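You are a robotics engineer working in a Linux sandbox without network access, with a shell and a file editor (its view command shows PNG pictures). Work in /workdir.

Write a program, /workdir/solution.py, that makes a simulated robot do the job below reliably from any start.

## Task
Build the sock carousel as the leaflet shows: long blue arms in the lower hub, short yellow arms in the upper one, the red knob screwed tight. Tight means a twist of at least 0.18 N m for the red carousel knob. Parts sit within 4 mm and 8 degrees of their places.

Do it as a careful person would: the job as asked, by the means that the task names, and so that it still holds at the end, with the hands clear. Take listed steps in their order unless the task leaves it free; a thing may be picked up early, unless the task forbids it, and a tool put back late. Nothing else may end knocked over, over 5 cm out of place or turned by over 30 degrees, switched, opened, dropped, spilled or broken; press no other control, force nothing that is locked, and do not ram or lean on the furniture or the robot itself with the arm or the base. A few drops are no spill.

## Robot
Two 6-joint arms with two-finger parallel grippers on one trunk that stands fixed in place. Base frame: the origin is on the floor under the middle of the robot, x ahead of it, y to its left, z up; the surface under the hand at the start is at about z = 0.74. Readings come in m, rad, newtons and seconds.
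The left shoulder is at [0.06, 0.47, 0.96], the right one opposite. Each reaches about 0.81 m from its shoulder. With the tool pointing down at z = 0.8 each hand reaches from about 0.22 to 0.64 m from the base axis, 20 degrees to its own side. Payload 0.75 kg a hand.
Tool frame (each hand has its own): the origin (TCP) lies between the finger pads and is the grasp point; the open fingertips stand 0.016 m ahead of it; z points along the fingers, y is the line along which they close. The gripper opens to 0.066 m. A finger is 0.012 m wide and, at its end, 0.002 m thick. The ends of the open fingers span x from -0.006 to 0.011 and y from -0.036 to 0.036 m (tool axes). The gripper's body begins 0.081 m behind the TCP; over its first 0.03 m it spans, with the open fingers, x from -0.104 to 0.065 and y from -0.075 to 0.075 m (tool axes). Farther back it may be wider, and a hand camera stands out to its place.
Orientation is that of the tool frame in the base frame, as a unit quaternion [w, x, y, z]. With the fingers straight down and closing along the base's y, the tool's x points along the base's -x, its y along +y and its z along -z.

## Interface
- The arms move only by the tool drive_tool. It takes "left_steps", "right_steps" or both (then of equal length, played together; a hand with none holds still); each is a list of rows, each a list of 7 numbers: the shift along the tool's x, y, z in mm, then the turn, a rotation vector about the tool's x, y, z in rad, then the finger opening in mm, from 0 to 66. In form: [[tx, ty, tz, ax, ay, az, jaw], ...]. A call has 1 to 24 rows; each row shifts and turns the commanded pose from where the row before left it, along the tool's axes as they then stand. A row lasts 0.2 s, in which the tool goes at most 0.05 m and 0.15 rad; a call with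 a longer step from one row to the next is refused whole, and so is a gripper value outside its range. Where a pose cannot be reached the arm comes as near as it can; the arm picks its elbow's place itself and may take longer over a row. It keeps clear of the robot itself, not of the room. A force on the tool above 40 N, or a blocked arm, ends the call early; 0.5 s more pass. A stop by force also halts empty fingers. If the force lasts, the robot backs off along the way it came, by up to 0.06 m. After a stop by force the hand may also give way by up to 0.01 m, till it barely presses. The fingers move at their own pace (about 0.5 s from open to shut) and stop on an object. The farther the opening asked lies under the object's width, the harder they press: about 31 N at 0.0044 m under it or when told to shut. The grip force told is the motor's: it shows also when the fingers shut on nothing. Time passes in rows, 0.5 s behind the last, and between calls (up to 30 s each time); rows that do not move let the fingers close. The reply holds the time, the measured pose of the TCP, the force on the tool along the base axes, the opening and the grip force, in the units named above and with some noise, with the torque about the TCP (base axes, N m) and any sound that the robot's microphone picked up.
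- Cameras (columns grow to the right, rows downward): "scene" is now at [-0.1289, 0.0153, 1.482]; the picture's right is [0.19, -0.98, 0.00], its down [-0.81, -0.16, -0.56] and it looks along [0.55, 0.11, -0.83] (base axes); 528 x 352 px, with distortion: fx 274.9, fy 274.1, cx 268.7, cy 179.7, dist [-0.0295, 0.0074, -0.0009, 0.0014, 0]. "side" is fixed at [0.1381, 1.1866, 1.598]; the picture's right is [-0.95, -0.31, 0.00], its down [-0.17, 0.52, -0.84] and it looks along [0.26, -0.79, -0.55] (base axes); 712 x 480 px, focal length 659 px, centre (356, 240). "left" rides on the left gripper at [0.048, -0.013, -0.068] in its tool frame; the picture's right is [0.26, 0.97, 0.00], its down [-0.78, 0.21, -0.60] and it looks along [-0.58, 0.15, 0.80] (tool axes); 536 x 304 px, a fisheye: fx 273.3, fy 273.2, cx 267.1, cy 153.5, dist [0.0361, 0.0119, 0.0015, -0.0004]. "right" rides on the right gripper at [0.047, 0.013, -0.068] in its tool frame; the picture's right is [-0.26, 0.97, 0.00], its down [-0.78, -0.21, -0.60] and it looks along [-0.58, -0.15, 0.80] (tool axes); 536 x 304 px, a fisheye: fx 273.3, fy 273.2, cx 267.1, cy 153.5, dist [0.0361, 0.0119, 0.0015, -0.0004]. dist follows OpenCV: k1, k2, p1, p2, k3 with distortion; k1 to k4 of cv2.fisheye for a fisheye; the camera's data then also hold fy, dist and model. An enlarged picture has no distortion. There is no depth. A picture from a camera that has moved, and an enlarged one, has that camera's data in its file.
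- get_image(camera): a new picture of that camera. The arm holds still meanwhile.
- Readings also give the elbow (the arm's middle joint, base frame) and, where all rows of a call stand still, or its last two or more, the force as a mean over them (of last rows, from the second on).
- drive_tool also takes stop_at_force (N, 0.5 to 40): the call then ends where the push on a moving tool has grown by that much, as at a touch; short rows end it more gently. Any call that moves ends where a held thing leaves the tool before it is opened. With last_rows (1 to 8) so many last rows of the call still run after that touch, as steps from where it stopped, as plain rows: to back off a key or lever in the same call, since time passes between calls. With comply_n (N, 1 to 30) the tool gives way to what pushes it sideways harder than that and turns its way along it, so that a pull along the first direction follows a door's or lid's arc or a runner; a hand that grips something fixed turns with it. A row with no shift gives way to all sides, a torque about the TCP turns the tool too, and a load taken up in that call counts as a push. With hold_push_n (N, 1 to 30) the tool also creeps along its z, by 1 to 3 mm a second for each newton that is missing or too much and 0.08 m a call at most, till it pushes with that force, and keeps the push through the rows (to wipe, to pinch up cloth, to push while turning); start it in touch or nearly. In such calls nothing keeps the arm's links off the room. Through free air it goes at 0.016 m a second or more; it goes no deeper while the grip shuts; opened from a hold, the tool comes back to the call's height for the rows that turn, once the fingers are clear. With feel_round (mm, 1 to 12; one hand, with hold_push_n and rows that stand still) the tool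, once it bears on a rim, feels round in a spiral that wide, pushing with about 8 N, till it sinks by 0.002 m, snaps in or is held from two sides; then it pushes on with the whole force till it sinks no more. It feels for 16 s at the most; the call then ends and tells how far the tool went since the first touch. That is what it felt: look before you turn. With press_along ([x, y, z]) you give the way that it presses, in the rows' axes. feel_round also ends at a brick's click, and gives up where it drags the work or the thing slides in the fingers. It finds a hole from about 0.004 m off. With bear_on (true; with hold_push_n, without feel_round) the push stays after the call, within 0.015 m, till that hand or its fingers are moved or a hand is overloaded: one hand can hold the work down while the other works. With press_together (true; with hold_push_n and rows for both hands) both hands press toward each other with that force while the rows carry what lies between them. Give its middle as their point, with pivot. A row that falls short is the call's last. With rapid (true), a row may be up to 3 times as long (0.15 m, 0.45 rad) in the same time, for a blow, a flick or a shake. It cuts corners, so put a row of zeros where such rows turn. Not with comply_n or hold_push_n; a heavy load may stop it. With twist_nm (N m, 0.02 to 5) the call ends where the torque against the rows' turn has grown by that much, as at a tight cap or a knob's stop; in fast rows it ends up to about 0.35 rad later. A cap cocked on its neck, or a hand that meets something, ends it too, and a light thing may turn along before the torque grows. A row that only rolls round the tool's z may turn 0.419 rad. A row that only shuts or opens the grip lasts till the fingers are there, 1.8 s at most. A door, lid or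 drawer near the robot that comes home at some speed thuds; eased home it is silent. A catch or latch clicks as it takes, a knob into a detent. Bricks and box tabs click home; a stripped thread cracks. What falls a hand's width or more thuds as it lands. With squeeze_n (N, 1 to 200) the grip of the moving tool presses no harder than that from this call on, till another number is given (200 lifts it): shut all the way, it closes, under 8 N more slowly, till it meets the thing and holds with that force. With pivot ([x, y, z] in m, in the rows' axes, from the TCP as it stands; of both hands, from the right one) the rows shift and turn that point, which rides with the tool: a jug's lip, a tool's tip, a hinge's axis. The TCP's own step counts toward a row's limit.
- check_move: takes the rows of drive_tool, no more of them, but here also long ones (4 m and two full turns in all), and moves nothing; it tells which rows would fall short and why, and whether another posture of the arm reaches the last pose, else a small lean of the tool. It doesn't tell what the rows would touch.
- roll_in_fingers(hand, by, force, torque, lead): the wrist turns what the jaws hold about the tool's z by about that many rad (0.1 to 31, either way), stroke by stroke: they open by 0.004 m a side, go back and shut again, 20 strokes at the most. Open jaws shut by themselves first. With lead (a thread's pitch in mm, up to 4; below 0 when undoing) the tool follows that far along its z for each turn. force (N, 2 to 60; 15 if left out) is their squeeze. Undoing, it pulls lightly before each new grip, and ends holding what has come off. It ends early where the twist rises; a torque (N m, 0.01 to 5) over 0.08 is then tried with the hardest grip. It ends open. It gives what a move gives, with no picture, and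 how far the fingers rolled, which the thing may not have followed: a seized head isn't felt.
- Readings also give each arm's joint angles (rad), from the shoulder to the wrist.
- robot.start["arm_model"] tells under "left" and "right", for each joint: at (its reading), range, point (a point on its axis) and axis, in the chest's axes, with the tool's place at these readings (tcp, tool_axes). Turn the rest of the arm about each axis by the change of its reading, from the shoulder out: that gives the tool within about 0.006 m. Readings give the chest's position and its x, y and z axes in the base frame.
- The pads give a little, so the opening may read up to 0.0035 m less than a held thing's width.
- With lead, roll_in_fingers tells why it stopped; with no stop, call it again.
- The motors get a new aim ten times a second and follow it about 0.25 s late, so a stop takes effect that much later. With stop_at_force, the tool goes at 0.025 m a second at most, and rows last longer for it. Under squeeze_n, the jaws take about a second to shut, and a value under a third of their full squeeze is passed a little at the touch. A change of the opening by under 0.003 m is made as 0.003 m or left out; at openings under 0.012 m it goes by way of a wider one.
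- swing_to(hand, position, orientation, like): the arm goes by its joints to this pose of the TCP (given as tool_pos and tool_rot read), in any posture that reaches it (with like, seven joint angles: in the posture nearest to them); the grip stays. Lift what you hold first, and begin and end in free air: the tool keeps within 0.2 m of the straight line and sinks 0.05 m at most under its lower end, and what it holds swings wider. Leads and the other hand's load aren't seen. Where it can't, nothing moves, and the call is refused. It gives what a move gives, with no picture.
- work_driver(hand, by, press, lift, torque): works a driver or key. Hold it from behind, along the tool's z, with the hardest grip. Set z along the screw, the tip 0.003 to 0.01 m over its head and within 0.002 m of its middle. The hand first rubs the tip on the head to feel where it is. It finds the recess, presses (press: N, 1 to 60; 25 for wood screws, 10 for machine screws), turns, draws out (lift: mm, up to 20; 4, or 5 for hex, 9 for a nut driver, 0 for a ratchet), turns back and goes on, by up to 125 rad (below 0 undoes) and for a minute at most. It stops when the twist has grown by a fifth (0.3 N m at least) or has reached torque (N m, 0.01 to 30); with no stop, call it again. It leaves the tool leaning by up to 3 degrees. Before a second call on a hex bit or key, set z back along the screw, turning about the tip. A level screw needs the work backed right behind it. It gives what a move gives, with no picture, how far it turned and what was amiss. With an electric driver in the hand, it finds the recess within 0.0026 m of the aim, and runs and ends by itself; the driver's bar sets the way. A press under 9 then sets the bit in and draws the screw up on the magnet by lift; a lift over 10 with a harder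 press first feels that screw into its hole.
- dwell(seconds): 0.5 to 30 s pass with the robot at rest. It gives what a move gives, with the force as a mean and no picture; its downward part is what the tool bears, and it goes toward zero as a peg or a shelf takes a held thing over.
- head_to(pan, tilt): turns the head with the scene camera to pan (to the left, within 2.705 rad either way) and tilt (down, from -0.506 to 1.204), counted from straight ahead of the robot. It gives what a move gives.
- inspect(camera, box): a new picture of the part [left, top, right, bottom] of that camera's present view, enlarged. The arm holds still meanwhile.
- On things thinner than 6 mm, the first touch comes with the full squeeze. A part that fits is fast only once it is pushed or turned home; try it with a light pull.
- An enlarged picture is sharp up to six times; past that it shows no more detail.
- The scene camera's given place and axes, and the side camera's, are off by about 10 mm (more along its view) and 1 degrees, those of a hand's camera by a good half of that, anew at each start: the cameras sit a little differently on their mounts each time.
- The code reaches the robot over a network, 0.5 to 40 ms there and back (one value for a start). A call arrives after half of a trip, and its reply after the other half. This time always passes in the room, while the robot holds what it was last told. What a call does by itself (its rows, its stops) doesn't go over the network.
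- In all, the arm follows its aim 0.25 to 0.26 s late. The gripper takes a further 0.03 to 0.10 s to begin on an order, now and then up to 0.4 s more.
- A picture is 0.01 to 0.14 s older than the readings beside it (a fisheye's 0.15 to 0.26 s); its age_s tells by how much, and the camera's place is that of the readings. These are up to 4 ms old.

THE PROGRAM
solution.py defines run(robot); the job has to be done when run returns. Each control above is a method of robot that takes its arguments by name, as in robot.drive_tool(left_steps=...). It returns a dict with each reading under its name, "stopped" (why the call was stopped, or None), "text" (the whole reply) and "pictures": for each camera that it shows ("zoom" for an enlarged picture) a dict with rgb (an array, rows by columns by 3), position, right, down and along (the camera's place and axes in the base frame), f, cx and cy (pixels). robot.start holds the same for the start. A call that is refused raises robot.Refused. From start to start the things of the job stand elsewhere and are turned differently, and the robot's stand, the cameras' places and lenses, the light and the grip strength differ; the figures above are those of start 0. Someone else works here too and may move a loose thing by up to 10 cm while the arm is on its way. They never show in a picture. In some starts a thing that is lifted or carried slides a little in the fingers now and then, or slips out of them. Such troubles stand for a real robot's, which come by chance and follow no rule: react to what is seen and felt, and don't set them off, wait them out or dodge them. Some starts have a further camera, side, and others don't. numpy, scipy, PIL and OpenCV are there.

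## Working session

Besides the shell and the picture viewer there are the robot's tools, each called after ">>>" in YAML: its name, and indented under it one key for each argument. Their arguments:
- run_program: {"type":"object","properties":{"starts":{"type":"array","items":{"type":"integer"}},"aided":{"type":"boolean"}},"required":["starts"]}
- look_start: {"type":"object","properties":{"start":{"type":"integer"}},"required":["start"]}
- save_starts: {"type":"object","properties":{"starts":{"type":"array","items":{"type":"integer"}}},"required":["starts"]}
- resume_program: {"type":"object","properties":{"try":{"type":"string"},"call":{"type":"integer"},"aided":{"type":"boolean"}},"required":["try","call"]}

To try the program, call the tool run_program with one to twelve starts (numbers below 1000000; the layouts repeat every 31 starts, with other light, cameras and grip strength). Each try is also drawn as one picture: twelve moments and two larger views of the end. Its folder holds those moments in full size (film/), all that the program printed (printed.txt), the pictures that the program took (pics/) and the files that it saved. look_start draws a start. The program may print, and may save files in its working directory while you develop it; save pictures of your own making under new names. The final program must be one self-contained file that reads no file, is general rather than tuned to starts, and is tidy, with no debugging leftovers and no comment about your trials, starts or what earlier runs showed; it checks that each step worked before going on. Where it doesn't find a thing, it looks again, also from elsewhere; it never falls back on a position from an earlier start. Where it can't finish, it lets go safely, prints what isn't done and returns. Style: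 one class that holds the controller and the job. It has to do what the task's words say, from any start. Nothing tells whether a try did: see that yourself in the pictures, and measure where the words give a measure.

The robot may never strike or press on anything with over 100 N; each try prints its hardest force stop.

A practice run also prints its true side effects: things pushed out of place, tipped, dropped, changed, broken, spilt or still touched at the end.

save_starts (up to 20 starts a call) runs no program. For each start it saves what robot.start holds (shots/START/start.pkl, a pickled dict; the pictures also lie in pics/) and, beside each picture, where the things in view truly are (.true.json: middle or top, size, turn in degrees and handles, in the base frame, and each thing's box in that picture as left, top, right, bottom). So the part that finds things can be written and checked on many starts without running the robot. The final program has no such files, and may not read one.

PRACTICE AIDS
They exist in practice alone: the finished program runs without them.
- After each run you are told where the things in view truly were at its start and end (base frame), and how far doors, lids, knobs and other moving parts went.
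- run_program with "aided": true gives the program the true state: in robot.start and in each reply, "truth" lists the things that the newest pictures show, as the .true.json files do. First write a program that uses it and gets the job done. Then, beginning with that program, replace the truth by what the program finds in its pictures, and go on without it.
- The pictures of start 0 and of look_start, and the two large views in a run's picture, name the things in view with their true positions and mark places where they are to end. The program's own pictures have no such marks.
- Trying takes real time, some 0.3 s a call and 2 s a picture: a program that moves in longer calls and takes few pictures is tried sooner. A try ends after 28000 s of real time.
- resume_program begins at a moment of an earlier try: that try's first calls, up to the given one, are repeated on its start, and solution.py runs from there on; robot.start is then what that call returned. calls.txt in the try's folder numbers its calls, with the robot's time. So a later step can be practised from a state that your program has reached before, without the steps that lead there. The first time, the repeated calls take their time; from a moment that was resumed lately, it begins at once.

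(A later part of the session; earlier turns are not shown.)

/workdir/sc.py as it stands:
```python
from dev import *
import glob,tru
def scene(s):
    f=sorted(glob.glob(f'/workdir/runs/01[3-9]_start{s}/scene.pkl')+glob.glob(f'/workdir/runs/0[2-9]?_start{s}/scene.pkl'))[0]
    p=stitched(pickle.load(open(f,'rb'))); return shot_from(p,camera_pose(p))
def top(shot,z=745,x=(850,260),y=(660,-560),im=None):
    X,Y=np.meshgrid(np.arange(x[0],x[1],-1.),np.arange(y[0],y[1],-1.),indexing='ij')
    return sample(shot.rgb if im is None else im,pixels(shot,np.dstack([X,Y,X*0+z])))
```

```bash
cd /workdir; cat src/60_finding.py src/70_handling.py
```

```text
    # ------------------------------------------------------------------------ finding

    def seat_on_floor(self, thing, eye):
        """Slides a thing along the line of sight till it rests on the table, a board or a rack."""
        for _ in range(2):
            points = carry(thing.pose, thing.shape.points)
            drop = (points[:, 2] - self.floor(points)).min()
            if thing.shape.kind == "arm" and thing.pose[2, 2] > 0.9 and any(self.on_rack(thing, board) for board in self.boards):
                drop = thing.pose[2, 3] - TABLE - RAIL_TOP
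            ray = points.mean(0) - eye
            thing.pose = at(*-ray * drop / ray[2]) @ thing.pose

    def on_rack(self, arm, board):
        x, y, _ = carry(inv(board.pose) @ arm.pose, [(0, 0, 0), (arm.shape.end, 0, 0)]).T
        return x.min() < 21 and x.max() > 63 and abs(y.mean()) < 100

    def search(self, name, shots, region):
        """The pose in which a thing that is not yet known fits the pictures best."""
        model, known = SHAPES[name], screens_of(self.things + self.boards)
        masks, found = [unexplained(shot, self.things) for shot in shots], []
        views = [Record(**{**vars(shot), "screens": shot.screens + known}) for shot in shots]
        shifts = np.vstack([grid(9, 3) + (0, 0, z) for z in ((-4, 0, 4) if len(shots) > 1 else (0,))])
        doubts = [spread((8, 8, 2), (0.2, 0.2, 3))] if model.kind in ("board", "foot") else [spread(5, 0.7), spread(5, 8)]
        groups = [slice(None)] + [slice(k, k + 1) for k in range(len(shots)) if len(shots) > 1]
        for group, sign in itertools.product(groups, signs(model)):
            for blob in blobs(shots[group], masks[group], sign, region, sign.count):
                trials = [Record(name=name, shape=model, pose=blob @ pose, fitted=False, task=None, arms={})
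                          for pose in sign.poses]
                for trial in trials:
                    if len(shots[group]) == 1 and model.kind != "board":
                        self.seat_on_floor(trial, shots[group][0].pose[:3, 3])
                    scores = slide(trial, views, shifts, 2.5)
                    trial.pose, trial.score = at(*shifts[scores.argmax()]) @ trial.pose, scores.max()
                for trial, doubt in itertools.product(sorted(trials, key=lambda trial: -trial.score)[:4], doubts):
                    found.append(Record(**vars(trial)))
                    found[-1].merit = merit(found[-1], doubt, views, masks)
                best = max(found, key=lambda trial: trial.merit)
                if best.match > 0.7:
                    return right_way_round(best, views, masks)
        return right_way_round(best, views, masks)

    def area(self, side):
        """Where on the table the things of a side (1 is left, 0 the middle) may be."""
        x, y = PLAN[..., 0] - self.front[0], PLAN[..., 1] - self.front[1]
        return (x > 0) & (x < np.where(np.abs(y) < 290, 400, 440)) & (np.abs(y - 290 * side) < (290 if side else 200))

    def first_look(self):
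        """Finds everything roughly with the scene camera."""
        self.note(self.robot.head_to(pan=0, tilt=0.87))
        self.rest()
        self.eye = camera_pose(self.robot.get_image(camera="scene")["pictures"]["scene"])
        shot = self.overview(TABLE_VIEW)
        self.boards = [self.search(hand.name + " board", [shot], self.area(hand.side)) for hand in self.hands]
        self.find_table_edge(shot)
        self.foot = self.search("foot", [shot], self.area(0))
        self.things = [self.foot]
        for hand in self.hands:
            for name in PARTS[hand.name]:
                self.things.append(self.search(name, [shot], self.area(hand.side)))
        return shot

    def find_table_edge(self, shot):
        middle = np.mean([board.pose[:3, 3] for board in self.boards], 0)
        view = plan_view([shot], [unexplained(shot, [])], "white", TABLE)
        profile = np.median(view[:, np.abs(PLAN[0, :, 1] - middle[1]) < 420], 1)
        rises = np.flatnonzero((profile[3:] - profile[:-3] > 0.07) & (PLAN[3:, 0, 0] < middle[0] - 165))
        self.front = np.array([PLAN[rises[-1] + 1, 0, 0] if len(rises) else middle[0] - 190, middle[1], TABLE])

    def calibrate_all(self, shot):
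        """Calibrates both hands on the hubs and the foot, then the scene camera on the same things."""
        foot, marks = self.foot, [self.foot, self.thing("blue hub"), self.thing("yellow hub")]
        rough, key = [mark.pose[:3, 3] for mark in marks], self.foot.shape.key
        foot.place = Record(pose=foot.pose, flat=True)
        for hand, hub in zip(self.hands, marks[1:]):
            self.calibrate_on(hand, hub)
            for points, span, rise in (key[key[:, 2] < 60], 230, 50), (key[key[:, 2] > 150], 150, 30):
                view = self.look(hand, carry(foot.pose, points), span, heading(hand.shoulder - foot.pose[:3, 3]), rise, 30)
                if view and self.locate(foot, [view], 35, doubt=(8, 0.5)) > 0.5:
                    self.record(foot, view)
            self.calibrate()
            foot.pose = foot.place.pose
            self.park(hand)
        for mark in marks:
            mark.pose = mark.place.pose
        shot.pose, shot.doubt = at(*np.mean([mark.pose[:3, 3] for mark in marks] - np.array(rough), 0)) @ shot.pose, (15, 1.5)
        fit(marks, [spread(0.3, 0.1)] * 3, [shot], (20, 14, 10, 6, 4, 3, 2))
        self.eye = shot.pose
        self.find_table_edge(shot)

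    def thing(self, name):
        return next(thing for thing in self.things if thing.name == name)

    def loose(self, hand):
        return [thing for thing in self.things if thing.name in PARTS[hand.name] and not thing.fitted]

    def survey(self, hand):
        """Finds the board and the loose parts of a hand's side in pictures from three places."""
        board, loose = self.boards[self.hands.index(hand)], self.loose(hand)
        points = np.vstack([carry(board.pose, board.shape.solids[0].corners)]
                           + [carry(thing.pose, thing.shape.key[:6]) for thing in loose if thing.match > 0.6])
        shots = [self.overview(points, 60)]
        shots += [self.look(hand, points, 300, bearing * hand.side, rise, 40, 170) for bearing, rise in ((180, 85), (90, 50))]
        self.interpret(hand, [shot for shot in shots if shot])
        return shots

    def interpret(self, hand, shots):
        board, loose = self.boards[self.hands.index(hand)], self.loose(hand)
        self.things = [thing for thing in self.things if thing not in loose]
        self.boards.remove(board)
        board = self.search(board.name, shots, self.area(hand.side))
        self.boards.insert(self.hands.index(hand), board)
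        shots[0].doubt, flat = (5, 0.1), spread(5, (0.5, 0.5, 3))
        fit([board], [flat], shots, (10, 7, 5, 3, 2))
        shots[0].doubt = (1, 0.05)
        for thing in loose:
            self.things.append(self.search(thing.name, shots, self.area(hand.side)))
        good = [thing for thing in self.loose(hand) if thing.match > 0.5]
        fit([board, *good], [flat] + [spread(3, 3)] * len(good), shots, (5, 3, 2, 2))

    def examine(self, thing):
        """Finds a loose part afresh in two close pictures; False if it is no longer there."""
        middle, points = carry(thing.pose, thing.shape.middle), carry(thing.pose, thing.shape.key)
        hand = min(self.hands, key=lambda hand: norm(hand.shoulder - middle))
        home, span = heading(hand.shoulder - middle), 110 + 1.2 * thing.shape.radius
        side = home + wrap(heading(thing.pose[:3, 0]) + 90 - home, 180) if thing.shape.kind == "arm" else home
        screens = screens_of([other for other in self.things + self.boards if other is not thing])
        if hand.jaw < 66:
            self.set_jaw(hand, 66)
        shots = [self.look(hand, points, span, bearing + self.daring * self.random.normal(), rise, 25, screens=screens)
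                 for bearing, rise in ((side, 42), (home, 88))]
        shots = [shot for shot in shots if shot]
        self.things.remove(thing)
        found = self.search(thing.name, shots, norm(PLAN[..., :2] - middle[:2], axis=2) < 30) if shots else None
        self.things.append(thing)
        thing.match = found.match if found else 0
        if thing.match > 0.55:
            thing.pose = found.pose
        return thing.match > 0.55

    def views_of_table(self):
        """Sets of pictures that together show the whole table, with the region that each is good for."""
        yield [self.overview(TABLE_VIEW)], self.area(1) | self.area(0) | self.area(-1)
        for hand, y in (self.left, 330), (self.right, -330), (self.left, 110), (self.right, -110):
            middle = self.front + (170, y, 0)
            points = block((-150, 150), (-130, 130), (0,)) + middle
            shots = [self.look(hand, points, 300, bearing * hand.side, rise, 40, 170) for bearing, rise in ((180, 85), (90, 50))]
            self.park(hand)
            if any(shots):
                yield list(filter(None, shots)), (np.abs(PLAN - middle)[..., :2] < 190).all(-1) & (PLAN[..., 0] > self.front[0])

    def find_again(self, thing):
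        """Looks for a lost part: in the place it was being fitted to, then all over the table."""
        if not (thing.task and self.confirm(thing)):
            for hand in self.hands:
                self.park(hand)
            for shots, region in self.views_of_table():
                found = self.search(thing.name, shots, region)
                if found.match > 0.5:
                    thing.pose = found.pose
                    self.things.append(thing)
                    there = self.examine(thing)
                    self.things.remove(thing)
                    if there:
                        break
            else:
                raise RuntimeError("the %s is nowhere to be seen" % thing.name)
        self.lost.remove(thing)
        self.things.append(thing)

    # ------------------------------------------------------------------------ taking and leaving

    def fine(self, hand, pose):
        """The posture for a tool pose if it is one in which the arm can be guided finely."""
        q = inverse(hand, pose, 6)
        return q if q is not None and abs(q[4]) > 14 and q[2] > 24 else None

    def sweep(self, hand, q, goal, cloud, jaw):
        """The least room along a straight move, and the posture at its end."""
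        path = self.line(hand, q, goal, 10)
        if path is None:
            return -np.inf, q
        return min(self.clearance(hand, step, cloud, jaw, None, 8) for step in path), path[-1]

    def reach_for(self, hand, thing, grasp, cloud):
        """How to get to a grasp and lift the thing: the room there is, the opening and the posture before it."""
        tool = thing.pose @ grasp.tool
        q = inverse(hand, tool, 6)
        if q is None or self.line(hand, q, at(z=45) @ tool, 15) is None:
            return None
        own = carry(thing.pose, thing.shape.points)
        both = np.vstack([cloud, own])
        for jaw in sorted({min(66, grasp.width + spare) for spare in (20, 13)}, reverse=True):
            room = self.clearance(hand, q, cloud, jaw, None, 8)
            if room < 0.3 or self.clearance(hand, q, own, jaw, None, 8) < 0.5:
                continue
            for back in at(z=42) @ tool, tool @ at(z=-50), at(z=35) @ tool @ at(z=-30), tool @ at(z=-75):
                way, above = self.sweep(hand, q, back, both, jaw)
                if way > 0.5 and self.clearance(hand, above, both, jaw, None, 8) > 6:
                    return Record(grasp=grasp, room=room, jaw=jaw, above=above, q=q)
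        return None

    def choose_grasp(self, hand, thing, later):
        """The best way to take a thing, given what each grasp will cost later; None if there is none."""
        cloud, options = self.obstacles(hand, [thing], None if self.other(hand).held else self.park_posture(self.other(hand))), []
        for grasp in grasps(thing.shape):
            q = inverse(hand, thing.pose @ grasp.tool, 6)
            if q is not None and self.clearance(hand, q, cloud[:1], grasp.width, None, 8) > 0.3:
                options.append((later(hand, grasp) + strain(q) / 2 + self.daring * self.random.random(), grasp))
        best, least = None, np.inf
        for cost, grasp in sorted(options, key=lambda option: option[0]):
            if cost >= least:
                break
            plan = self.reach_for(hand, thing, grasp, cloud)
            if plan and cost + 60 / plan.room < least + 7.5:
                best, least = plan, cost + 60 / plan.room - 7.5
                best.cost = least
        return best

    def approach(self, hand, tool, via):
        """Brings the empty hand from a place before a pose to it; gives how far it stays off."""
        tip = np.array([0.0, 0, 10])
        back = unit(via - tool[:3, 3])
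        self.glide(hand, at(*back * 22) @ tool)
        for rest in 17, 8, 0:
            miss = self.creep(hand, tip, carry(tool, tip) + back * rest)
            if norm(miss) > 1.5:
                miss = self.creep(hand, tip, carry(tool, tip) + back * (rest - 1))
            if norm(miss) > 5:
                break
        return norm(carry(tool, tip) - carry(hand.pose, tip))

    def glance(self, hand, thing):
        """Looks whether a thing is still where the hand is about to take it, and refines its pose."""
        shot = self.snap(hand, carry(thing.pose, thing.shape.key))
        shot.screens += screens_of([other for other in self.things + self.boards if other is not thing])
        shot.doubt, seen = (0.2, 0.05), Record(shape=thing.shape, pose=thing.pose)
        if self.locate(seen, [shot], 8, doubt=(1.5, 1)) > 0.5 and norm((seen.pose - thing.pose)[:3, 3]) < 7:
            self.set_pose(thing, seen.pose)
        elif seen.score < -8 and self.daring < 10:
            raise RuntimeError("the %s is no longer in its place" % thing.name)

    def set_pose(self, thing, pose):
        thing.pose = pose
        for hand in self.hands:
            if hand.held is thing:
                hand.grip = inv(hand.pose) @ pose

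    def take(self, hand, thing, plan, squeeze=200):
        """Closes the hand on a thing."""
        self.set_jaw(hand, max(plan.jaw, 40))
        self.travel(hand, plan.above)
        self.glance(hand, thing)
        hand.jaw = plan.jaw
        tool = thing.pose @ plan.grasp.tool
        if self.approach(hand, tool, tool[:3, 3] + (forward(hand, plan.above) - forward(hand, plan.q))[:3, 3]) < 4:
            self.set_jaw(hand, 0, squeeze)
            if abs(hand.width - plan.grasp.width + 1.2) < 3:
                hand.held, hand.grip = thing, gripped(inv(hand.pose) @ thing.pose, plan.grasp, thing.shape)
                hand.span = hand.width
                return
            self.set_jaw(hand, plan.jaw)
        self.glide(hand, forward(hand, plan.above))
        raise RuntimeError("the %s was missed" % thing.name)

    def measure_grip(self, hand):
        held = hand.held
        shot = self.snap(hand, carry(held.pose, held.shape.key))
        shot.doubt, seen = (0.01, 0.01), Record(shape=held.shape, pose=held.pose)
        fit([seen], [spread(2, 2)], [shot], (24, 18, 12, 8, 5, 3, 2))
        if seen.match > 0.5:
            self.set_pose(held, seen.pose)

    def relax(self, hand):
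        """Takes the strain out of an arm whose hand is held by something."""
        self.shift(hand, forward(hand, self.lead(hand, hand.q, 0))[:3, 3] - forward(hand, hand.aim)[:3, 3])

    def let_go(self, hand, spare=11):
        """Opens the hand and takes it away."""
        hand.held = None
        self.set_jaw(hand, min(66, hand.width + spare))
        self.withdraw(hand)

    def withdraw(self, hand):
        """Takes the open hand away from a thing by the way that has most room."""
        cloud, tool = self.obstacles(hand), hand.pose
        level = unit(tool[:3, 2] * (1, 1, 0))
        goals = [tool @ at(z=-50), at(z=45) @ tool, at(z=25) @ tool @ at(z=-35), at(*(15 * UP - 50 * level)) @ tool,
                 tool @ at(z=-25), at(z=25) @ tool]
        ways = [self.sweep(hand, hand.q, goal, cloud, hand.jaw) for goal in goals]
        rooms = [min(room, 5) + self.clearance(hand, end, cloud, 0, None, 15) / 5 - 0.1 * k for k, (room, end) in enumerate(ways)]
        self.glide(hand, goals[int(np.argmax(rooms))])

    def free_spots(self, hand, radius):
        """Places on the table or a board with room for a thing, the best first."""
        spots = block(self.front[0] + np.arange(60, 230, 15), np.arange(-540, 541, 15), (0,))
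        spots = spots[np.ptp([self.floor(spots + step) for step in ring(radius, 0, 12)], axis=0) == 0]
        taken = self.obstacles(hand, other=self.park_posture(self.other(hand)))
        taken = taken[(taken[:, 2] > TABLE + BOARD_TOP + 7) & (taken[:, 2] < TABLE + 150)]
        room = cKDTree(taken[:, :2]).query(spots[:, :2])[0] - radius
        merits = (np.minimum(room, 50) + np.minimum(norm((spots - self.foot.pose[:3, 3])[:, :2], axis=1), 280) / 2
                  + np.minimum(spots[:, 0] - self.front[0] - radius, 70) / 2
                  - np.abs(norm((spots - hand.shoulder)[:, :2], axis=1) - 400) / 4)
        return [spots[k] for k in np.argsort(-merits) if room[k] > 8]

    def put_down(self, hand):
        """Sets what a hand holds on a free spot."""
        thing, cloud = hand.held, self.obstacles(hand, other=self.park_posture(self.other(hand)))
        model = thing.shape
        for spot, roll in itertools.product(self.free_spots(hand, model.radius)[:200:5], (0, 90, -90, 180)):
            rest = rx(roll) @ at(*-model.middle)
            level = self.floor(spot[None])[0] - carry(rest, model.corners)[:, 2].min()
            tools = [at(*spot[:2], level) @ rz(bearing) @ rest @ inv(hand.grip) for bearing in range(0, 360, 20)]
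            options = [q for q in (self.fine(hand, tool) for tool in tools) if q is not None]
            for q in sorted(options, key=strain)[:4]:
                room, above = self.sweep(hand, q, at(z=50) @ forward(hand, q), cloud, min(66, hand.width + 11))
                if min(room, self.clearance(hand, q, cloud, hand.width)) > 0.5:
                    self.travel(hand, above)
                    self.glide(hand, at(z=12) @ forward(hand, q))
                    self.sink(hand, model.middle, [5, 4, 3, 3], False)
                    self.relax(hand)
                    return self.let_go(hand)
        raise RuntimeError("no place to put the %s down" % thing.name)

    # ------------------------------------------------------------------------ fetching

    def takeovers(self, grip, width, wanted):
        """Those of the wanted grasps, with their costs, that leave room for a hand which holds the thing."""
        points = carry(inv(grip), hand_points(width + 11))
        return ((cost, grasp) for cost, grasp in wanted
                if room_round(hand_bodies(min(66, grasp.width + 20)), carry(inv(grasp.tool), points), 12) > 10)

    def wanted(self, hand, model, later):
        """The grasps that suit what a hand is to do later, the best first."""
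        costs = [(later(hand, grasp), grasp) for grasp in grasps(model)]
        return sorted((option for option in costs if option[0] < np.inf), key=lambda option: option[0])

    def plan_fetch(self, thing, later):
        """Which hand takes a thing and how, and whether it has to hand it over; None if there is no way."""
        hands = sorted(self.hands, key=lambda hand: norm(hand.shoulder - carry(thing.pose, thing.shape.middle)))
        for hand in hands:
            plan = self.choose_grasp(hand, thing, later)
            if plan:
                return Record(**vars(plan), hand=hand, last=hand, final=plan.grasp)
        for hand in hands:
            wanted, found = self.wanted(self.other(hand), thing.shape, later), {}

            def passing(_, grasp):
                key = grasp.style if thing.shape.kind == "arm" else id(grasp)
                if key not in found:
                    found[key] = next(self.takeovers(inv(grasp.tool), grasp.width, wanted[:120]), (np.inf, None))
                grasp.final = found[key][1]
                return 40 + found[key][0] + abs(grasp.lean) / 5

            plan = self.choose_grasp(hand, thing, passing)
            if plan:
                return Record(**vars(plan), hand=hand, last=self.other(hand), final=plan.grasp.final)
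        return None

    def fetch(self, thing, later):
        """Picks a loose part up; gives the hand that then holds it in a way that suits what comes later."""
        if not self.examine(thing):
            self.miss(thing, "is not where it was")
        plan = self.plan_fetch(thing, later)
        if plan is None:
            raise RuntimeError("the %s cannot be taken" % thing.name)
        self.take(plan.hand, thing, plan)
        self.glide(plan.hand, at(z=45) @ plan.hand.pose, free=False)
        self.measure_grip(plan.hand)
        if plan.last is not plan.hand:
            self.hand_over(plan.hand, plan.last, later)
        return plan.last

    def meeting(self, giver, taker, later):
        """The posture in which a hand best offers its part to the other one."""
        thing, options = giver.held, []
        wanted = list(itertools.islice(self.takeovers(giver.grip, giver.width, self.wanted(taker, thing.shape, later)), 10))
        places = block(self.front[0] + np.array([70, 140]), (-150, -60, 60, 170), (930, 1040))
        for place, bearing, lean, roll in itertools.product(places, (-15, 20, 55, 90), (35, 65, 95), range(0, 360, 30)):
            tool = at(*place) @ rz(-bearing * giver.side) @ ry(180 - lean) @ rz(roll)
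            q = inverse(giver, tool, 10)
            for cost, grasp in wanted if q is not None else ():
                other = self.fine(taker, tool @ giver.grip @ grasp.tool)
                if other is not None:
                    options.append((cost + strain(other) + strain(q) / 2 + place[2] / 20, q, grasp))
        own = self.obstacles(giver, other=self.park_posture(taker))
        for _, q, grasp in sorted(options, key=lambda option: option[0]):
            if self.room(giver, q, own) > 30:
                offered = Record(shape=thing.shape, pose=forward(giver, q) @ giver.grip)
                plan = self.reach_for(taker, offered, grasp, self.obstacles(taker, [thing], q))
                if plan and plan.room > 7.5:
                    return q
        raise RuntimeError("the %s cannot be handed over" % thing.name)

    def hand_over(self, giver, taker, later):
        thing = giver.held
        self.travel(giver, self.meeting(giver, taker, later))
        self.measure_grip(giver)
        shot = self.look(taker, carry(thing.pose, thing.shape.key), 190, heading(taker.shoulder - thing.pose[:3, 3]), 25, 20,
                         screens=self.screens(giver))
        seen = Record(shape=thing.shape, pose=thing.pose)
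        if shot and self.locate(seen, [shot], 10, doubt=(3, 2)) > 0.5:
            self.set_pose(thing, seen.pose)
        plan = self.choose_grasp(taker, thing, later)
        if plan is None:
            raise RuntimeError("the %s cannot be taken over" % thing.name)
        self.take(taker, thing, plan)
        self.let_go(giver, 16)
        self.measure_grip(taker)
        self.park(giver)
```

```bash
cd /workdir; cat src/75_placing.py src/80_arms.py src/90_job.py
```

```text
    # ------------------------------------------------------------------------ fitting a part

    def stack(self):
        """The foot and the round parts that are on its rod, from below."""
        return [self.thing(name) for name in SEATS if any(thing.name == name and thing.fitted for thing in self.things)]

    def restack(self, work):
        """Makes all that is built follow one of its parts."""
        base = work.pose[:3, 3] - SEATS[work.name] * UP
        for part in self.stack():
            part.pose = placed(part.pose, base + SEATS[part.name] * UP)
            for k, arm in part.arms.items():
                arm.pose = slot_pose(part.pose, k)

    def watch(self, hand, points, bearing, rise, later):
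        """Takes the other hand's camera to where it sees points and stays out of the way of a later posture."""
        viewer = self.other(hand)
        screens = self.screens(hand) + screens_of([thing for thing in self.things if thing.fitted and thing.shape.kind == "arm"])
        self.set_jaw(viewer, 66)
        for span in 190, 300:
            q = self.viewpoint(viewer, points, span, bearing + self.daring * self.random.normal(), rise,
                               extra=self.arm_points(hand, later), screens=screens)
            if q is not None:
                return self.travel(viewer, q)
        raise RuntimeError("no place from which to watch")

    def compare(self, part, work, near, own=(), turns=((0,), (0,))):
        """Measures a part against the work, in a close picture, one of the scene and those of the part's own hand."""
        scene, pair = self.overview(near.points), [part, work]
        for shot in near, scene, *own:
            shot.screens = shot.screens + screens_of([thing for thing in self.things if thing.fitted and thing not in pair])
        near.doubt, scene.doubt = (3, 0.3), (4, 0.05)
        doubts = [spread(2, (3, 3, 4)), spread(4, 0.15 if work is self.foot else (1.5, 1.5, 4))]
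        moved = best_move(part, [near], across(near, part), turns[0], [work])
        shift = carry(part.pose, part.shape.middle) - carry(moved, part.shape.middle)
        near.pose, part.pose = at(*shift) @ near.pose, at(*shift) @ moved
        work.pose = best_move(work, [near], across(near, work), turns[1], [part])
        fit(pair, doubts, [near, *own], (14, 10, 7, 5, 3))
        shifts, alone = across(scene, work), (part.pose, work.pose, near.pose)
        scores = slide(part, [scene], shifts, 2, [work]) + slide(work, [scene], shifts, 2, [part])
        scene.pose = at(*-shifts[scores.argmax()]) @ scene.pose
        fit(pair, doubts, [near, scene, *own], (8, 5, 3, 2, 2))
        if scene.match < 0.5:
            part.pose, work.pose, near.pose = alone
            fit(pair, doubts, [near, *own], (3, 2, 2))
        return [near, scene, *own]

    def observe(self, hand, work, points):
        """Measures the held part and the work with all cameras; False if one of them does not show."""
        part, seen = hand.held, Record(**vars(hand.held))
        near, own, before = self.snap(self.other(hand), points), self.snap(hand, points), work.pose
        own.doubt = (0.3, 0.1)
        self.compare(part, work, near, [own])
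        good = min(part.match, work.match) > 0.45
        self.set_pose(part, part.pose if good else seen.pose)
        work.pose = work.pose if good else before
        self.restack(work)
        return good

    def align(self, hand, task):
        """Brings the tip of the held part to just above its goal."""
        part = hand.held
        for height in 20, 12, 7, 4, 3, 2.5, 2, 1.5:
            if not self.observe(hand, task.work, task.points()):
                return False
            want = at(z=height) @ task.goal()
            turn = np.degrees(norm(gap(part.pose, want)[3:]))
            off = carry(task.goal(), task.tip) - carry(part.pose, task.tip)
            if norm(off[:2]) < (0.5 if height > 2.5 else 0.9) and off[2] > -8 and turn < 2:
                return True
            if turn > (1 if height > 10 else 2):
                self.glide(hand, at(z=max(height, 8) + 4 - height) @ want @ inv(hand.grip), 3)
            self.creep(hand, carry(hand.grip, task.tip), carry(want, task.tip))
        return False

    def sink(self, hand, tip, steps, wiggle=True, aim=None):
        """Lowers the held part by steps, feeling round where it catches; False if it is held up."""
        point = carry(hand.grip, tip)
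        aim = carry(hand.pose, point) if aim is None else aim
        for step in steps:
            here = carry(hand.pose, point)
            aim, lag = np.r_[(aim[:2] + here[:2]) / 2, here[2] - step], max(2.2, 0.4 * step)
            self.creep(hand, point, aim)
            circle = np.vstack([np.zeros(3), ring(2.5, 0, 4), carry(rz(45), ring(4, 0, 4)), np.zeros(3)])
            for sideways in np.diff(circle, axis=0) if wiggle else ():
                if carry(hand.pose, point)[2] - aim[2] < lag:
                    break
                self.shift(hand, sideways, 2)
            if carry(hand.pose, point)[2] - aim[2] >= lag:
                return False
        return True

    def enter(self, hand, task):
        """Takes the held part to the work and so far into its place that it cannot get out sideways."""
        part = hand.held
        self.travel(hand, task.way.q)
        part.task = task
        for attempt in range(3):
            self.watch(hand, task.points(), task.bearing + (0, 35, -35)[attempt], task.rise, task.way.low)
            if self.align(hand, task):
                above = part.pose[2, 3] - task.goal()[2, 3]
                if self.sink(hand, task.tip, [above + 3, *task.steps], aim=carry(task.goal(), task.tip)):
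                    return
            self.lift_clear(hand)
            self.measure_grip(hand)
        raise RuntimeError("the %s does not go in" % part.name)

    def lift_clear(self, hand):
        part = hand.held
        self.glide(hand, at(z=max(part.task.goal()[2, 3] + 25 - part.pose[2, 3], 3)) @ hand.pose, 8, False)

    def confirm(self, part):
        """Looks whether a part sits in the place it was meant for, and then counts it as fitted."""
        task, part.task = part.task, None
        work, viewer = task.base, self.other(task.hand)
        turns = [range(-36, 36, 6) if part.shape.kind == "hub" else (-4, 0, 4) if part.shape.kind == "arm" else (0,),
                 range(-12, 13, 4) if part.shape.kind == "arm" else (0,)]
        for hand, rise in (viewer, 32), (task.hand, 40), (viewer, 55):
            before, part.pose = work.pose, task.place()
            points = np.vstack([carry(thing.pose, thing.shape.key) for thing in (part, work)])
            points = points[points[:, 2] < part.pose[2, 3] + part.shape.height + 1]
            if hand.jaw < 66:
                self.set_jaw(hand, 66)
            shot = self.look(hand, points, 220, heading(hand.shoulder - work.pose[:3, 3]), rise,
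                             screens=self.screens(self.other(hand)))
            if shot:
                self.compare(part, work, shot, turns=turns)
                off = carry(inv(task.place()), part.pose[:3, 3])
                if part.match > 0.5 and norm(off[:2]) < 5 and abs(off[2]) < 4:
                    part.fitted = True
                    if part.shape.kind == "arm":
                        work.arms[task.way.slot] = part
                    self.restack(work if part.shape.kind == "arm" else part)
                    return True
            work.pose = before
        return False

    # ------------------------------------------------------------------------ the round parts

    def way_down(self, hand, grip, jaw, seat):
        """The best posture from which to lower a round part along the rod, and how far above its seat it has to go free."""
        loose = [thing for thing in self.things if not thing.fitted]
        cloud, best = self.obstacles(hand, loose, self.park_posture(self.other(hand))), Record(cost=np.inf)
        for bearing in range(0, 360, 15):
            top, bottom = (placed(rz(bearing), self.foot.pose[:3, 3] + z * UP) @ inv(grip) for z in (ROD_TOP + 25, seat))
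            q = self.fine(hand, top)
            if q is None or strain(q) > best.cost:
                continue
            for fall in range(0, max(ROD_TOP - seat - 30, 1), 6):
                low = self.fine(hand, at(z=fall) @ bottom)
                if low is not None and self.clearance(hand, low, cloud, jaw, None, 8) > 4:
                    cost = fall / 2 + strain(q) + strain(low) / 2 + np.abs(low - q).max() / 10
                    if cost < best.cost and self.line(hand, q, at(z=fall) @ bottom, 20):
                        best = Record(cost=cost, q=q, fall=fall, low=low)
                    break
        return best

    def onto_rod(self, part, steps):
        """Fetches a round part and slides it on the rod's end; gives the hand that still holds it."""
        seat, costs = SEATS[part.name], {}

        def later(hand, grasp):
            if (hand.name, grasp.style) not in costs:
                costs[hand.name, grasp.style] = self.way_down(hand, inv(grasp.tool), min(66, grasp.width + 10), seat).cost
            return costs[hand.name, grasp.style]

        def upright(height):
            return placed(swing_onto(part.pose[:3, 2], UP) @ part.pose, carry(self.foot.pose, height * UP))

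        hand = self.fetch(part, later)
        way = self.way_down(hand, hand.grip, min(66, hand.width + 11), seat)
        if way.cost == np.inf:
            raise RuntimeError("the %s is held the wrong way" % part.name)
        self.enter(hand, Record(
            hand=hand, way=way, work=self.foot, base=self.stack()[-1], tip=np.zeros(3), steps=steps,
            goal=lambda: upright(ROD_TOP), place=lambda: upright(seat),
            points=lambda: carry(self.foot.pose, lathe((25, ROD_TOP - 35), (25, ROD_TOP + 50))),
            bearing=heading(self.other(hand).shoulder - self.foot.pose[:3, 3]), rise=10))
        return hand

    def add_round(self, name):
        """Slides a round part down the rod to its seat."""
        part = self.thing(name)
        if part.fitted:
            return
        hand = self.onto_rod(part, [7, 7, 7])
        depth = part.pose[2, 3] - part.task.place()[2, 3] - part.task.way.fall - 5
        count = int(depth / 16) + 1
        if self.sink(hand, np.zeros(3), [depth / count] * count):
            self.sink(hand, np.zeros(3), [5], False)
        part.pose = part.task.place()
        self.let_go(hand)
        if not self.confirm(part):
            self.miss(part, "is not on its seat")

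    def screw_knob(self):
        """Puts the knob on the thread and turns it tight."""
        knob = self.thing("knob")
        hand = self.onto_rod(knob, [])
        self.sink(hand, np.zeros(3), [2, 2, 2], False)
        hand.held = None
        for _ in range(5):
            self.note(self.robot.roll_in_fingers(hand=hand.name, by=31, force=15, torque=TWIST, lead=PITCH))
            if self.reply["stopped"] or "twist" in self.reply["text"]:
                break
        self.swing(hand, hand.q)
        hand.jaw = hand.width
        knob.pose = knob.task.place()
        self.let_go(hand)
        if not self.confirm(knob):
            self.miss(knob, "is not on its seat")

    # ------------------------------------------------------------------------ the foot

    def foot_place(self):
        """The best place, within easy reach of both hands, to which the foot can slide freely."""
        here = self.foot.pose[:2, 3]
        others = np.vstack([carry(thing.pose, thing.shape.points) for thing in self.things + self.boards if thing is not self.foot])
        tree = cKDTree(others[:, :2])
        places = np.vstack([here, block(self.front[0] + np.arange(82, 200, 8), np.arange(-60, 200, 8), (0,))[:, :2]])
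        room = tree.query(np.linspace(here, places, 12))[0]
        reach = [norm(places - hand.shoulder[:2], axis=1) for hand in self.hands]
        costs = (np.maximum(reach[0] - 515, 0) + np.maximum(reach[1] - 640, 0) + norm(places - here, axis=1) / 20
                 + np.maximum(130 - room[-1], 0) / 3 + 15 * (norm(places - here, axis=1) > 0))
        return places[np.argmin(costs + 1000 * (room.min(0) < min(90, room[0, 0] - 1)))]

    def slide_foot(self):
        foot = self.foot
        self.find_foot()
        shift = np.r_[self.foot_place() - foot.pose[:2, 3], 0]
        if norm(shift) < 12:
            return

        def later(hand, grasp):
            q = self.fine(hand, at(*shift) @ foot.pose @ grasp.tool)
            return np.inf if q is None else abs(q[3]) / 10 + abs(grasp.lean - 65) / 5 + grasp.place / 15

        plans = [(hand, self.choose_grasp(hand, foot, later)) for hand in self.hands]
        hand, plan = min(plans, key=lambda option: option[1].cost if option[1] else np.inf)
        if plan is None:
            raise RuntimeError("the foot cannot be taken")
        self.take(hand, foot, plan, 20)
        goal = at(*shift) @ hand.pose
        self.glide(hand, at(z=4) @ goal, 6, False)
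        self.shift(hand, (goal[:3, 3] - hand.pose[:3, 3]) * (1, 1, 0))
        self.relax(hand)
        foot.pose = at(*foot.pose[:2, 3], TABLE)
        self.let_go(hand, 20)
        self.park(hand)
        self.find_foot()

    def find_foot(self):
        foot = self.foot
        shots = [self.overview(carry(foot.pose, foot.shape.key), 25)]
        foot.pose = at(*foot.pose[:2, 3], TABLE)
        if self.locate(foot, shots, 25, doubt=((8, 8, 1), 0.1)) < 0.45:
            self.things.remove(foot)
            self.foot = self.search("foot", [self.overview(TABLE_VIEW)], self.area(0))
            self.foot.fitted = True
            self.things.append(self.foot)

    def clear_knob(self):
        """Moves the knob away if the arms would come to hang over it."""
        knob = self.thing("knob")
        if norm((knob.pose - self.foot.pose)[:2, 3]) < 200:
            self.put_down(self.fetch(knob, lambda hand, grasp: 0))

    # ------------------------------------------------------------------------ the arms

    def ways_in(self, hand, grip, hub, headings):
        """For each heading at which an arm with this grip can be put into a hub: the cost and the postures."""
        core = np.vstack([carry(part.pose, part.shape.points) for part in self.stack()])
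        ways, room = [], None
        for bearing in headings:
            tool = slot_pose(placed(rz(bearing), hub.pose[:3, 3]), 0) @ inv(grip)
            q, low = self.fine(hand, at(z=TENON + 25) @ tool), self.fine(hand, tool)
            if q is not None and low is not None and np.abs(q - low).max() < 25:
                room = room or room_round(hand_bodies(18), carry(inv(tool), core), 12)
                if room < 3:
                    return []
                ways.append(Record(cost=strain(q) + strain(low) / 2 + 90 / room, heading=bearing, q=q, low=low))
        return ways

    def way_in(self, hand, grip, hub, turning):
        """The best way to a free slot, if need be after turning the hub."""
        slots = {k: heading(slot_pose(hub.pose, k)[:3, 0]) for k in range(5) if k not in hub.arms}
        ways = self.ways_in(hand, grip, hub, [*slots.values(), *range(0, 360 * (turning and bool(hub.arms)), 20)])
        for way in ways:
            way.slot = min(slots, key=lambda k: abs(wrap(way.heading - slots[k])))
            way.turn = wrap(way.heading - slots[way.slot])
            way.cost += (25 + abs(way.turn) / 15) * (abs(way.turn) > 1e-6)
        return min(ways, key=lambda way: way.cost, default=Record(cost=np.inf, turn=0))

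    def stroke(self, hand, hub, turn):
        """The best path for a fingertip that turns a hub by one of its arms, or None."""
        axis, best = hub.pose[:3, 3], None
        home, way = heading(axis - hand.shoulder), np.sign(turn)
        other = self.other(hand)
        cloud = self.obstacles(hand, hub.arms.values(), other.q if other.held else self.park_posture(other))
        own = np.vstack([carry(arm.pose, arm.shape.points) for arm in hub.arms.values()])
        for arm, lean, roll in itertools.product(hub.arms.values(), (0, 20, 35, 50), (0, 180)):
            radius, first = arm.shape.end - 5, heading(arm.pose[:3, 0])
            tool = rz(home) @ ry(180 - lean) @ rz(roll) @ at(-2.5, 0, -16)
            facing = np.radians(first + turn - home)
            girth = 3.7 + 6.5 * abs(np.sin(facing)) + 3 * abs(np.cos(facing))
            bearings = np.linspace(first - 20 * way, first + turn - np.degrees(girth / radius) * way, int(abs(turn) / 5) + 6)
            poses = [at(*carry(at(*axis) @ rz(bearing), (radius, 0, 23))) @ tool for bearing in bearings]
            path = [self.fine(hand, pose) for pose in (at(z=35) @ poses[0], *poses, at(z=35) @ poses[-1])]
            if all(q is not None for q in path) and np.abs(np.diff(path, axis=0)).max() < 25:
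                cost = np.mean([strain(q) for q in path]) + lean / 3 + roll / 60
                if ((best is None or cost < best.cost) and self.clearance(hand, path[1], own, 0, None, 8) > 5
                        and all(self.clearance(hand, q, cloud, 0, None, 15) > 10 for q in path)):
                    best = Record(cost=cost, hand=hand, path=path)
        return best

    def turn_hub(self, hub, turn):
        """Turns a hub by about so many degrees, or by a part of that if no more can be reached."""
        for turn in turn, turn / 2, turn - 360 * np.sign(turn), turn / 4:
            strokes = [self.stroke(hand, hub, turn) for hand in self.hands if not hand.held]
            if any(strokes):
                break
        else:
            raise RuntimeError("the hub cannot be turned")
        stroke = min(filter(None, strokes), key=lambda stroke: stroke.cost)
        hand = stroke.hand
        self.park(self.other(hand))
        self.set_jaw(hand, 0)
        self.travel(hand, stroke.path[0])
        self.glide(hand, forward(hand, stroke.path[1]))
        self.follow(hand, stroke.path[2:-1], False)
        self.follow(hand, stroke.path[-3:-2], False)
        self.glide(hand, at(z=35) @ hand.pose)
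        hub.pose = hub.pose @ rz(turn)
        self.restack(hub)
        self.find_turn(hand, hub)

    def find_turn(self, hand, hub):
        """Measures how a hub is turned, by its arms."""
        self.set_jaw(hand, 66)
        arms, points = list(hub.arms.values()), carry(hub.pose, ring(hub.arms[min(hub.arms)].shape.end, 28, 8))
        shots = [self.look(hand, points, 270, heading(hand.shoulder - hub.pose[:3, 3]), 55, 20), self.overview(points, 20)]
        shots, first, best = [shot for shot in shots if shot], hub.pose, (-np.inf, hub.pose)
        for shot in shots:
            shot.doubt = (3, 0.2)
        for turn in range(-180, 180, 2):
            hub.pose = first @ rz(turn)
            self.restack(hub)
            score = sum(sum(slide(thing, [shot], grid(6, 3), 4) for thing in (hub, *arms)).max() for shot in shots)
            best = max(best, (score - abs(turn) / 1000, hub.pose), key=lambda option: option[0])
        hub.pose = best[1]
        self.restack(hub)
        fit([hub, *arms], [spread(2, (1, 1, 3))] * (len(arms) + 1), shots, (16, 12, 8, 5, 3, 2))
        turns = [heading((inv(slot_pose(hub.pose, k)) @ arm.pose)[:3, 0]) for k, arm in hub.arms.items()]
        hub.pose = hub.pose @ rz(np.mean(turns))
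        self.restack(hub)

    def buried(self, arm):
        """Whether another loose part lies over an arm."""
        own = carry(arm.pose, arm.shape.points)
        tree = cKDTree(own[:, :2])
        for other in self.things:
            if other is not arm and not other.fitted:
                points = carry(other.pose, other.shape.points)
                apart, nearest = tree.query(points[:, :2])
                if (apart < 4).any() and np.mean((points[:, 2] - own[nearest, 2])[apart < 4]) > 0:
                    return True
        return False

    def add_arm(self, hub, count):
        """Puts one more arm into a hub, unless it has so many."""
        if len(hub.arms) >= count:
            return
        costs = {}

        def later(hand, grasp):
            key = hand.name, grasp.style, hub.pose.tobytes()
            if key not in costs:
                costs[key] = np.inf if grasp.style[0] else self.way_in(hand, inv(grasp.tool), hub, True).cost + 0.3 * grasp.place
            return costs[key]

        arms = [thing for thing in self.things if thing.name == hub.name.replace("hub", "arm") and not thing.fitted]
        arms.sort(key=lambda arm: 1000 * self.buried(arm) + 100 * (arm.pose[2, 2] < 0.7) + 20 * self.daring * self.random.random()
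                  + min(norm((carry(arm.pose, arm.shape.middle) - hub.pose[:3, 3])[:2]), 400))
        arm, plan = next(((arm, plan) for arm in arms for plan in [self.plan_fetch(arm, later)] if plan), (arms[0], None))
        for _ in range(3):
            turn = self.way_in(plan.last, inv(plan.final.tool), hub, True).turn if plan else 0
            if turn:
                self.turn_hub(hub, turn)
        self.insert(self.fetch(arm, later), hub)

    def insert(self, hand, hub):
        """Puts the arm in a hand into a free slot."""
        arm = hand.held
        way = self.way_in(hand, hand.grip, hub, False)
        if way.cost == np.inf:
            self.turn_hub(hub, self.way_in(hand, hand.grip, hub, True).turn or 36)
            way = self.way_in(hand, hand.grip, hub, False)
        if way.cost == np.inf:
            raise RuntimeError("no free slot is within reach")
        home = heading(self.other(hand).shoulder - hub.pose[:3, 3])
        self.enter(hand, Record(
            hand=hand, way=way, work=hub, base=hub, tip=-TENON * UP, steps=[5, 5],
            goal=lambda: slot_pose(hub.pose, way.slot) @ at(z=TENON), place=lambda: slot_pose(hub.pose, way.slot),
            points=lambda: np.vstack([carry(hub.pose, hub.shape.key), carry(arm.pose, block((-6, 20, 45, 70), (0,), (-20, 10)))]),
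            bearing=home + wrap(way.heading + 90 - home, 180) / 2, rise=30))
        self.sink(hand, -TENON * UP, [4, 3, 3], False)
        self.observe(hand, hub, arm.task.points())
        if arm.pose[2, 3] - arm.task.place()[2, 3] > 8:
            raise RuntimeError("the %s does not go down" % arm.name)
        self.let_go(hand)
        if not self.confirm(arm):
            self.miss(arm, "is not in its slot")

    def line_up(self):
        """Turns the yellow arms over the blue ones."""
        lower, upper = self.thing("blue hub"), self.thing("yellow hub")
        for _ in range(5):
            self.park(self.right)
            for hub in lower, upper:
                self.find_turn(self.left, hub)
            turn = wrap(heading(lower.pose[:3, 0]) - heading(upper.pose[:3, 0]), 72)
            if abs(turn) < 2.5:
                return
            self.turn_hub(upper, turn)

    # ------------------------------------------------------------------------ the job

    def recover(self):
        """Gets both hands empty and clear, and finds what was lost."""
        for hand in self.hands:
            self.swing(hand, hand.q)
        for hand in self.hands:
            if hand.held is self.foot or hand.held is self.other(hand).held:
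                self.let_go(hand) if hand.held or self.room(hand, hand.q, self.obstacles(hand)) < 10 else None
        for hand in self.hands:
            if hand.held:
                if hand.held.task:
                    self.lift_clear(hand)
                hand.held.task = None
                self.put_down(hand)
        for hand in self.hands:
            self.park(hand)
            self.set_jaw(hand, 66)
        while self.lost:
            self.find_again(self.lost[0])

    def persist(self, step, *arguments):
        """Does a step; after a setback it tidies up and tries again, each time with more varied choices."""
        for attempt in range(8):
            self.daring = 5 * attempt
            try:
                if attempt:
                    self.recover()
                return step(*arguments)
            except (RuntimeError, self.robot.Refused) as trouble:
                print("Setback: %s." % trouble)
        raise RuntimeError("too many setbacks")

    def prepare(self):
        for hand in self.hands:
            self.swing(hand, hand.q)
        for hand in self.hands:
            self.park(hand)
        self.calibrate_all(self.first_look())
        for hand in self.hands:
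            self.survey(hand)
            self.park(hand)
        self.foot.fitted = True

    def steps(self):
        yield self.prepare,
        yield self.slide_foot,
        yield self.clear_knob,
        for name in "post", "blue hub", "spool", "yellow hub":
            yield self.add_round, name
            for count in range(1, 6) if name.endswith("hub") else ():
                yield self.add_arm, self.thing(name), count
        yield self.add_round, "cover"
        yield self.line_up,
        yield self.screw_knob,
```

```bash
cd /workdir; cat dev.py; cat brief.sh; cat tru.py; cat t10.py | head -40; ls runs/021_start2 | head -80
```

```text
"dev wrapper: logging, picture saving"
import sys,time,pickle,os,traceback; sys.path.insert(0,'/workdir')
from core import *
import core
np.set_printoptions(precision=2,suppress=True,linewidth=170)
_f=None
def log(*a):
    global _f
    if _f is None: _f=open('log.txt','a')
    print(*a,file=_f,flush=True)
class Spy:
    def __init__(s,robot): s._r=robot; s.start=robot.start; s.Refused=robot.Refused; s.n=0; s.truth={}; s.real=0; s.t0=time.time(); s.keep(robot.start); s.last_pic=None
    def keep(s,r):
        if r.get('truth') : s.last_truth=r['truth']
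    def __getattr__(s,name):
        f=getattr(s._r,name)
        def call(**k):
            t=time.time(); s.n+=1
            try: r=f(**k)
            except Exception as e: log('REFUSED',name,e); raise
            s.real+=time.time()-t; s.keep(r)
            if name=='inspect': s.last_pic=r['pictures']['zoom']
            if r.get('stopped'): log('STOP',name,r['stopped'])
            txt=[l for l in r['text'].split('\n') if not l.startswith(('time','left_','right_','chest','head pan','zoom','truth')) and 'joints allow' not in l]
            if txt and name!='inspect' and name!='get_image': log('TEXT',s.n,name,' | '.join(txt)[:400])
            return r
        return call
def draw(things,shot,im=None,col=(0,255,0)):
    if im is None: im=shot.rgb[...,::-1].astype(np.uint8).copy()
    for t in things:
        e=outline(t,shot,[o for o in things if o is not t],4)
        for u in pixels(shot,carry(t.pose,e.points)): cv2.circle(im,tuple(np.round(u).astype(int)),0,col,-1)
    return im
def pack(shot): return dict(rgb=shot.rgb.astype(np.uint8),f=shot.f,centre=shot.centre,pose=shot.pose,hand=getattr(getattr(shot,'hand',None),'name',None),read=getattr(shot,'read',None))
def unpack(d):
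    s=shot_from(dict(rgb=d['rgb'],f=d['f'],cx=d['centre'][0]+.5,cy=d['centre'][1]+.5),d['pose']); s.name=d['hand']; s.read=d['read']; return s
NAMES={'carousel foot':'foot','white carousel post':'post','blue hub':'blue hub','yellow hub':'yellow hub','long blue peg arm':'blue arm','short yellow peg arm':'yellow arm','white flanged spool':'spool','teal hub cover':'cover'}
def from_truth(ts):
    out=[]
    for t in ts:
        if t['name'] not in NAMES: continue
        n=NAMES[t['name']]; S=SHAPES[n]
        out.append(Record(name=n,shape=S,truth=t,pose=at(*np.array(t['centre'])*1000)@rz(t['yaw'])@(rx(t['tilt']) if t['tilt']>45 else np.eye(4))@at(*-S.middle)))
    return out
#!/bin/sh
for d in "$@"; do echo == $d; grep -E "^(PRINT|FAILED|DONE|STOP|TEXT| rel|turn| turned|meeting| refused|confirm.*False)|^[A-Za-z]*Error" $d/log.txt | grep -v "^RuntimeError" | cut -c1-${W:-170} | head -${N:-60}; grep CHECKPOINT $d/log.txt | tail -1; done
import pickle, numpy as np, json, glob
def things(s):
    th={}
    for f in glob.glob(f'/workdir/shots/{s}/pics/*.true.json'):
        for t in json.load(open(f))['things']:
            th[(t['name'],tuple(t['centre']))]=t
    return [th[k] for k in sorted(th)]
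def start(s): return pickle.load(open(f'/workdir/shots/{s}/start.pkl','rb'))
from sc import *
ORDER=['foot','blue hub','yellow hub','cover','knob','post','spool']+['blue arm']*5+['yellow arm']*5
def report(b,s,rough=True):
    T=from_truth(tru.things(s%31)); out=[]
    d=np.mean([np.array(next(u for u in T if u.name==t.name).truth['centre'])*1000-carry(t.pose,t.shape.middle) for t in b.things if t.name in('foot','blue hub','yellow hub')],0)*rough
    for t in b.things:
        c=carry(t.pose,t.shape.middle)+d; U=[u for u in T if u.name==t.name]
        if not U: out.append('%s m%.2f'%(t.name,t.match)); continue
        u=min(U,key=lambda u:norm(np.array(u.truth['centre'])*1000-c)); e=norm(np.array(u.truth['centre'])*1000-c)
        dy=wrap(heading(t.pose[:3,0])-u.truth['yaw']) if t.shape.kind=='arm' else 0; dt=angle(t.pose[:3,2],UP)-u.truth['tilt']
        if e>(14 if rough else 4) or abs(dy)>8 or abs(dt)>(20 if rough else 5) or t.match<.6: out.append('%s e%.0f dy%.0f dt%.0f m%.2f'%(t.name,e,dy,dt,t.match))
    return '; '.join(out)
if __name__=='__main__':
  for s in map(int,sys.argv[1:]):
    class R: start=tru.start(s)
    b=CarouselBuilder(R); sh=scene(s); t0=time.time(); everywhere=(np.abs(PLAN[...,1]-50)<560)&(PLAN[...,0]>290)&(PLAN[...,0]<770)
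    for n,side in(('left board',1),('right board',-1)): b.boards.append(b.search(n,[sh],(PLAN[...,1]*side>100)&(PLAN[...,1]*side<480)&(PLAN[...,0]<650)))
    for n in ORDER: b.things.append(b.search(n,[sh],everywhere))
    print(s,'%.0fs'%(time.time()-t0),np.array([x.match for x in b.boards]),report(b,s))
    cv2.imwrite(f'v/d{s}.png',draw(b.things+b.boards,sh))
002_hub.jpg
003_hub.jpg
004_hub.jpg
005_hub.jpg
006_hub.jpg
007_hub.jpg
008_foot.jpg
009_foot.jpg
010_hub.jpg
011_hub.jpg
012_hub.jpg
013_hub.jpg
014_hub.jpg
015_hub.jpg
016_foot.jpg
017_foot.jpg
018_survey.jpg
019_survey.jpg
020_survey.jpg
021_survey.jpg
022_survey.jpg
023_survey.jpg
024_foot.jpg
025_foot.jpg
026_foot.jpg
027_exam.jpg
028_exam.jpg
029_knob.jpg
030_grip.jpg
031_exam.jpg
032_exam.jpg
033_post.jpg
034_grip.jpg
035_obs.jpg
036_obs.jpg
037_obs.jpg
038_obs.jpg
039_obs.jpg
040_obs.jpg
041_obs.jpg
042_obs.jpg
043_obs.jpg
044_obs.jpg
045_obs.jpg
046_obs.jpg
047_obs.jpg
048_obs.jpg
049_obs.jpg
050_obs.jpg
051_obs.jpg
052_obs.jpg
053_obs.jpg
054_obs.jpg
055_obs.jpg
056_obs.jpg
057_obs.jpg
058_obs.jpg
059_grip.jpg
060_obs.jpg
061_obs.jpg
062_obs.jpg
063_obs.jpg
064_obs.jpg
065_obs.jpg
066_obs.jpg
067_obs.jpg
068_obs.jpg
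069_obs.jpg
070_obs.jpg
071_obs.jpg
072_grip.jpg
073_obs.jpg
074_obs.jpg
075_obs.jpg
076_obs.jpg
077_obs.jpg
078_obs.jpg
079_grip.jpg
080_exam.jpg
081_exam.jpg
```

```bash
cd /workdir; grep -n "cal \|eye \|^.*fine\|STEP\|CHECKPOINT" runs/021_start2/printed.txt | cut -c1-600 | head -20; ls runs/021_start2/*.txt
```

```text
runs/021_start2/calls.txt
runs/021_start2/log.txt
runs/021_start2/printed.txt
```

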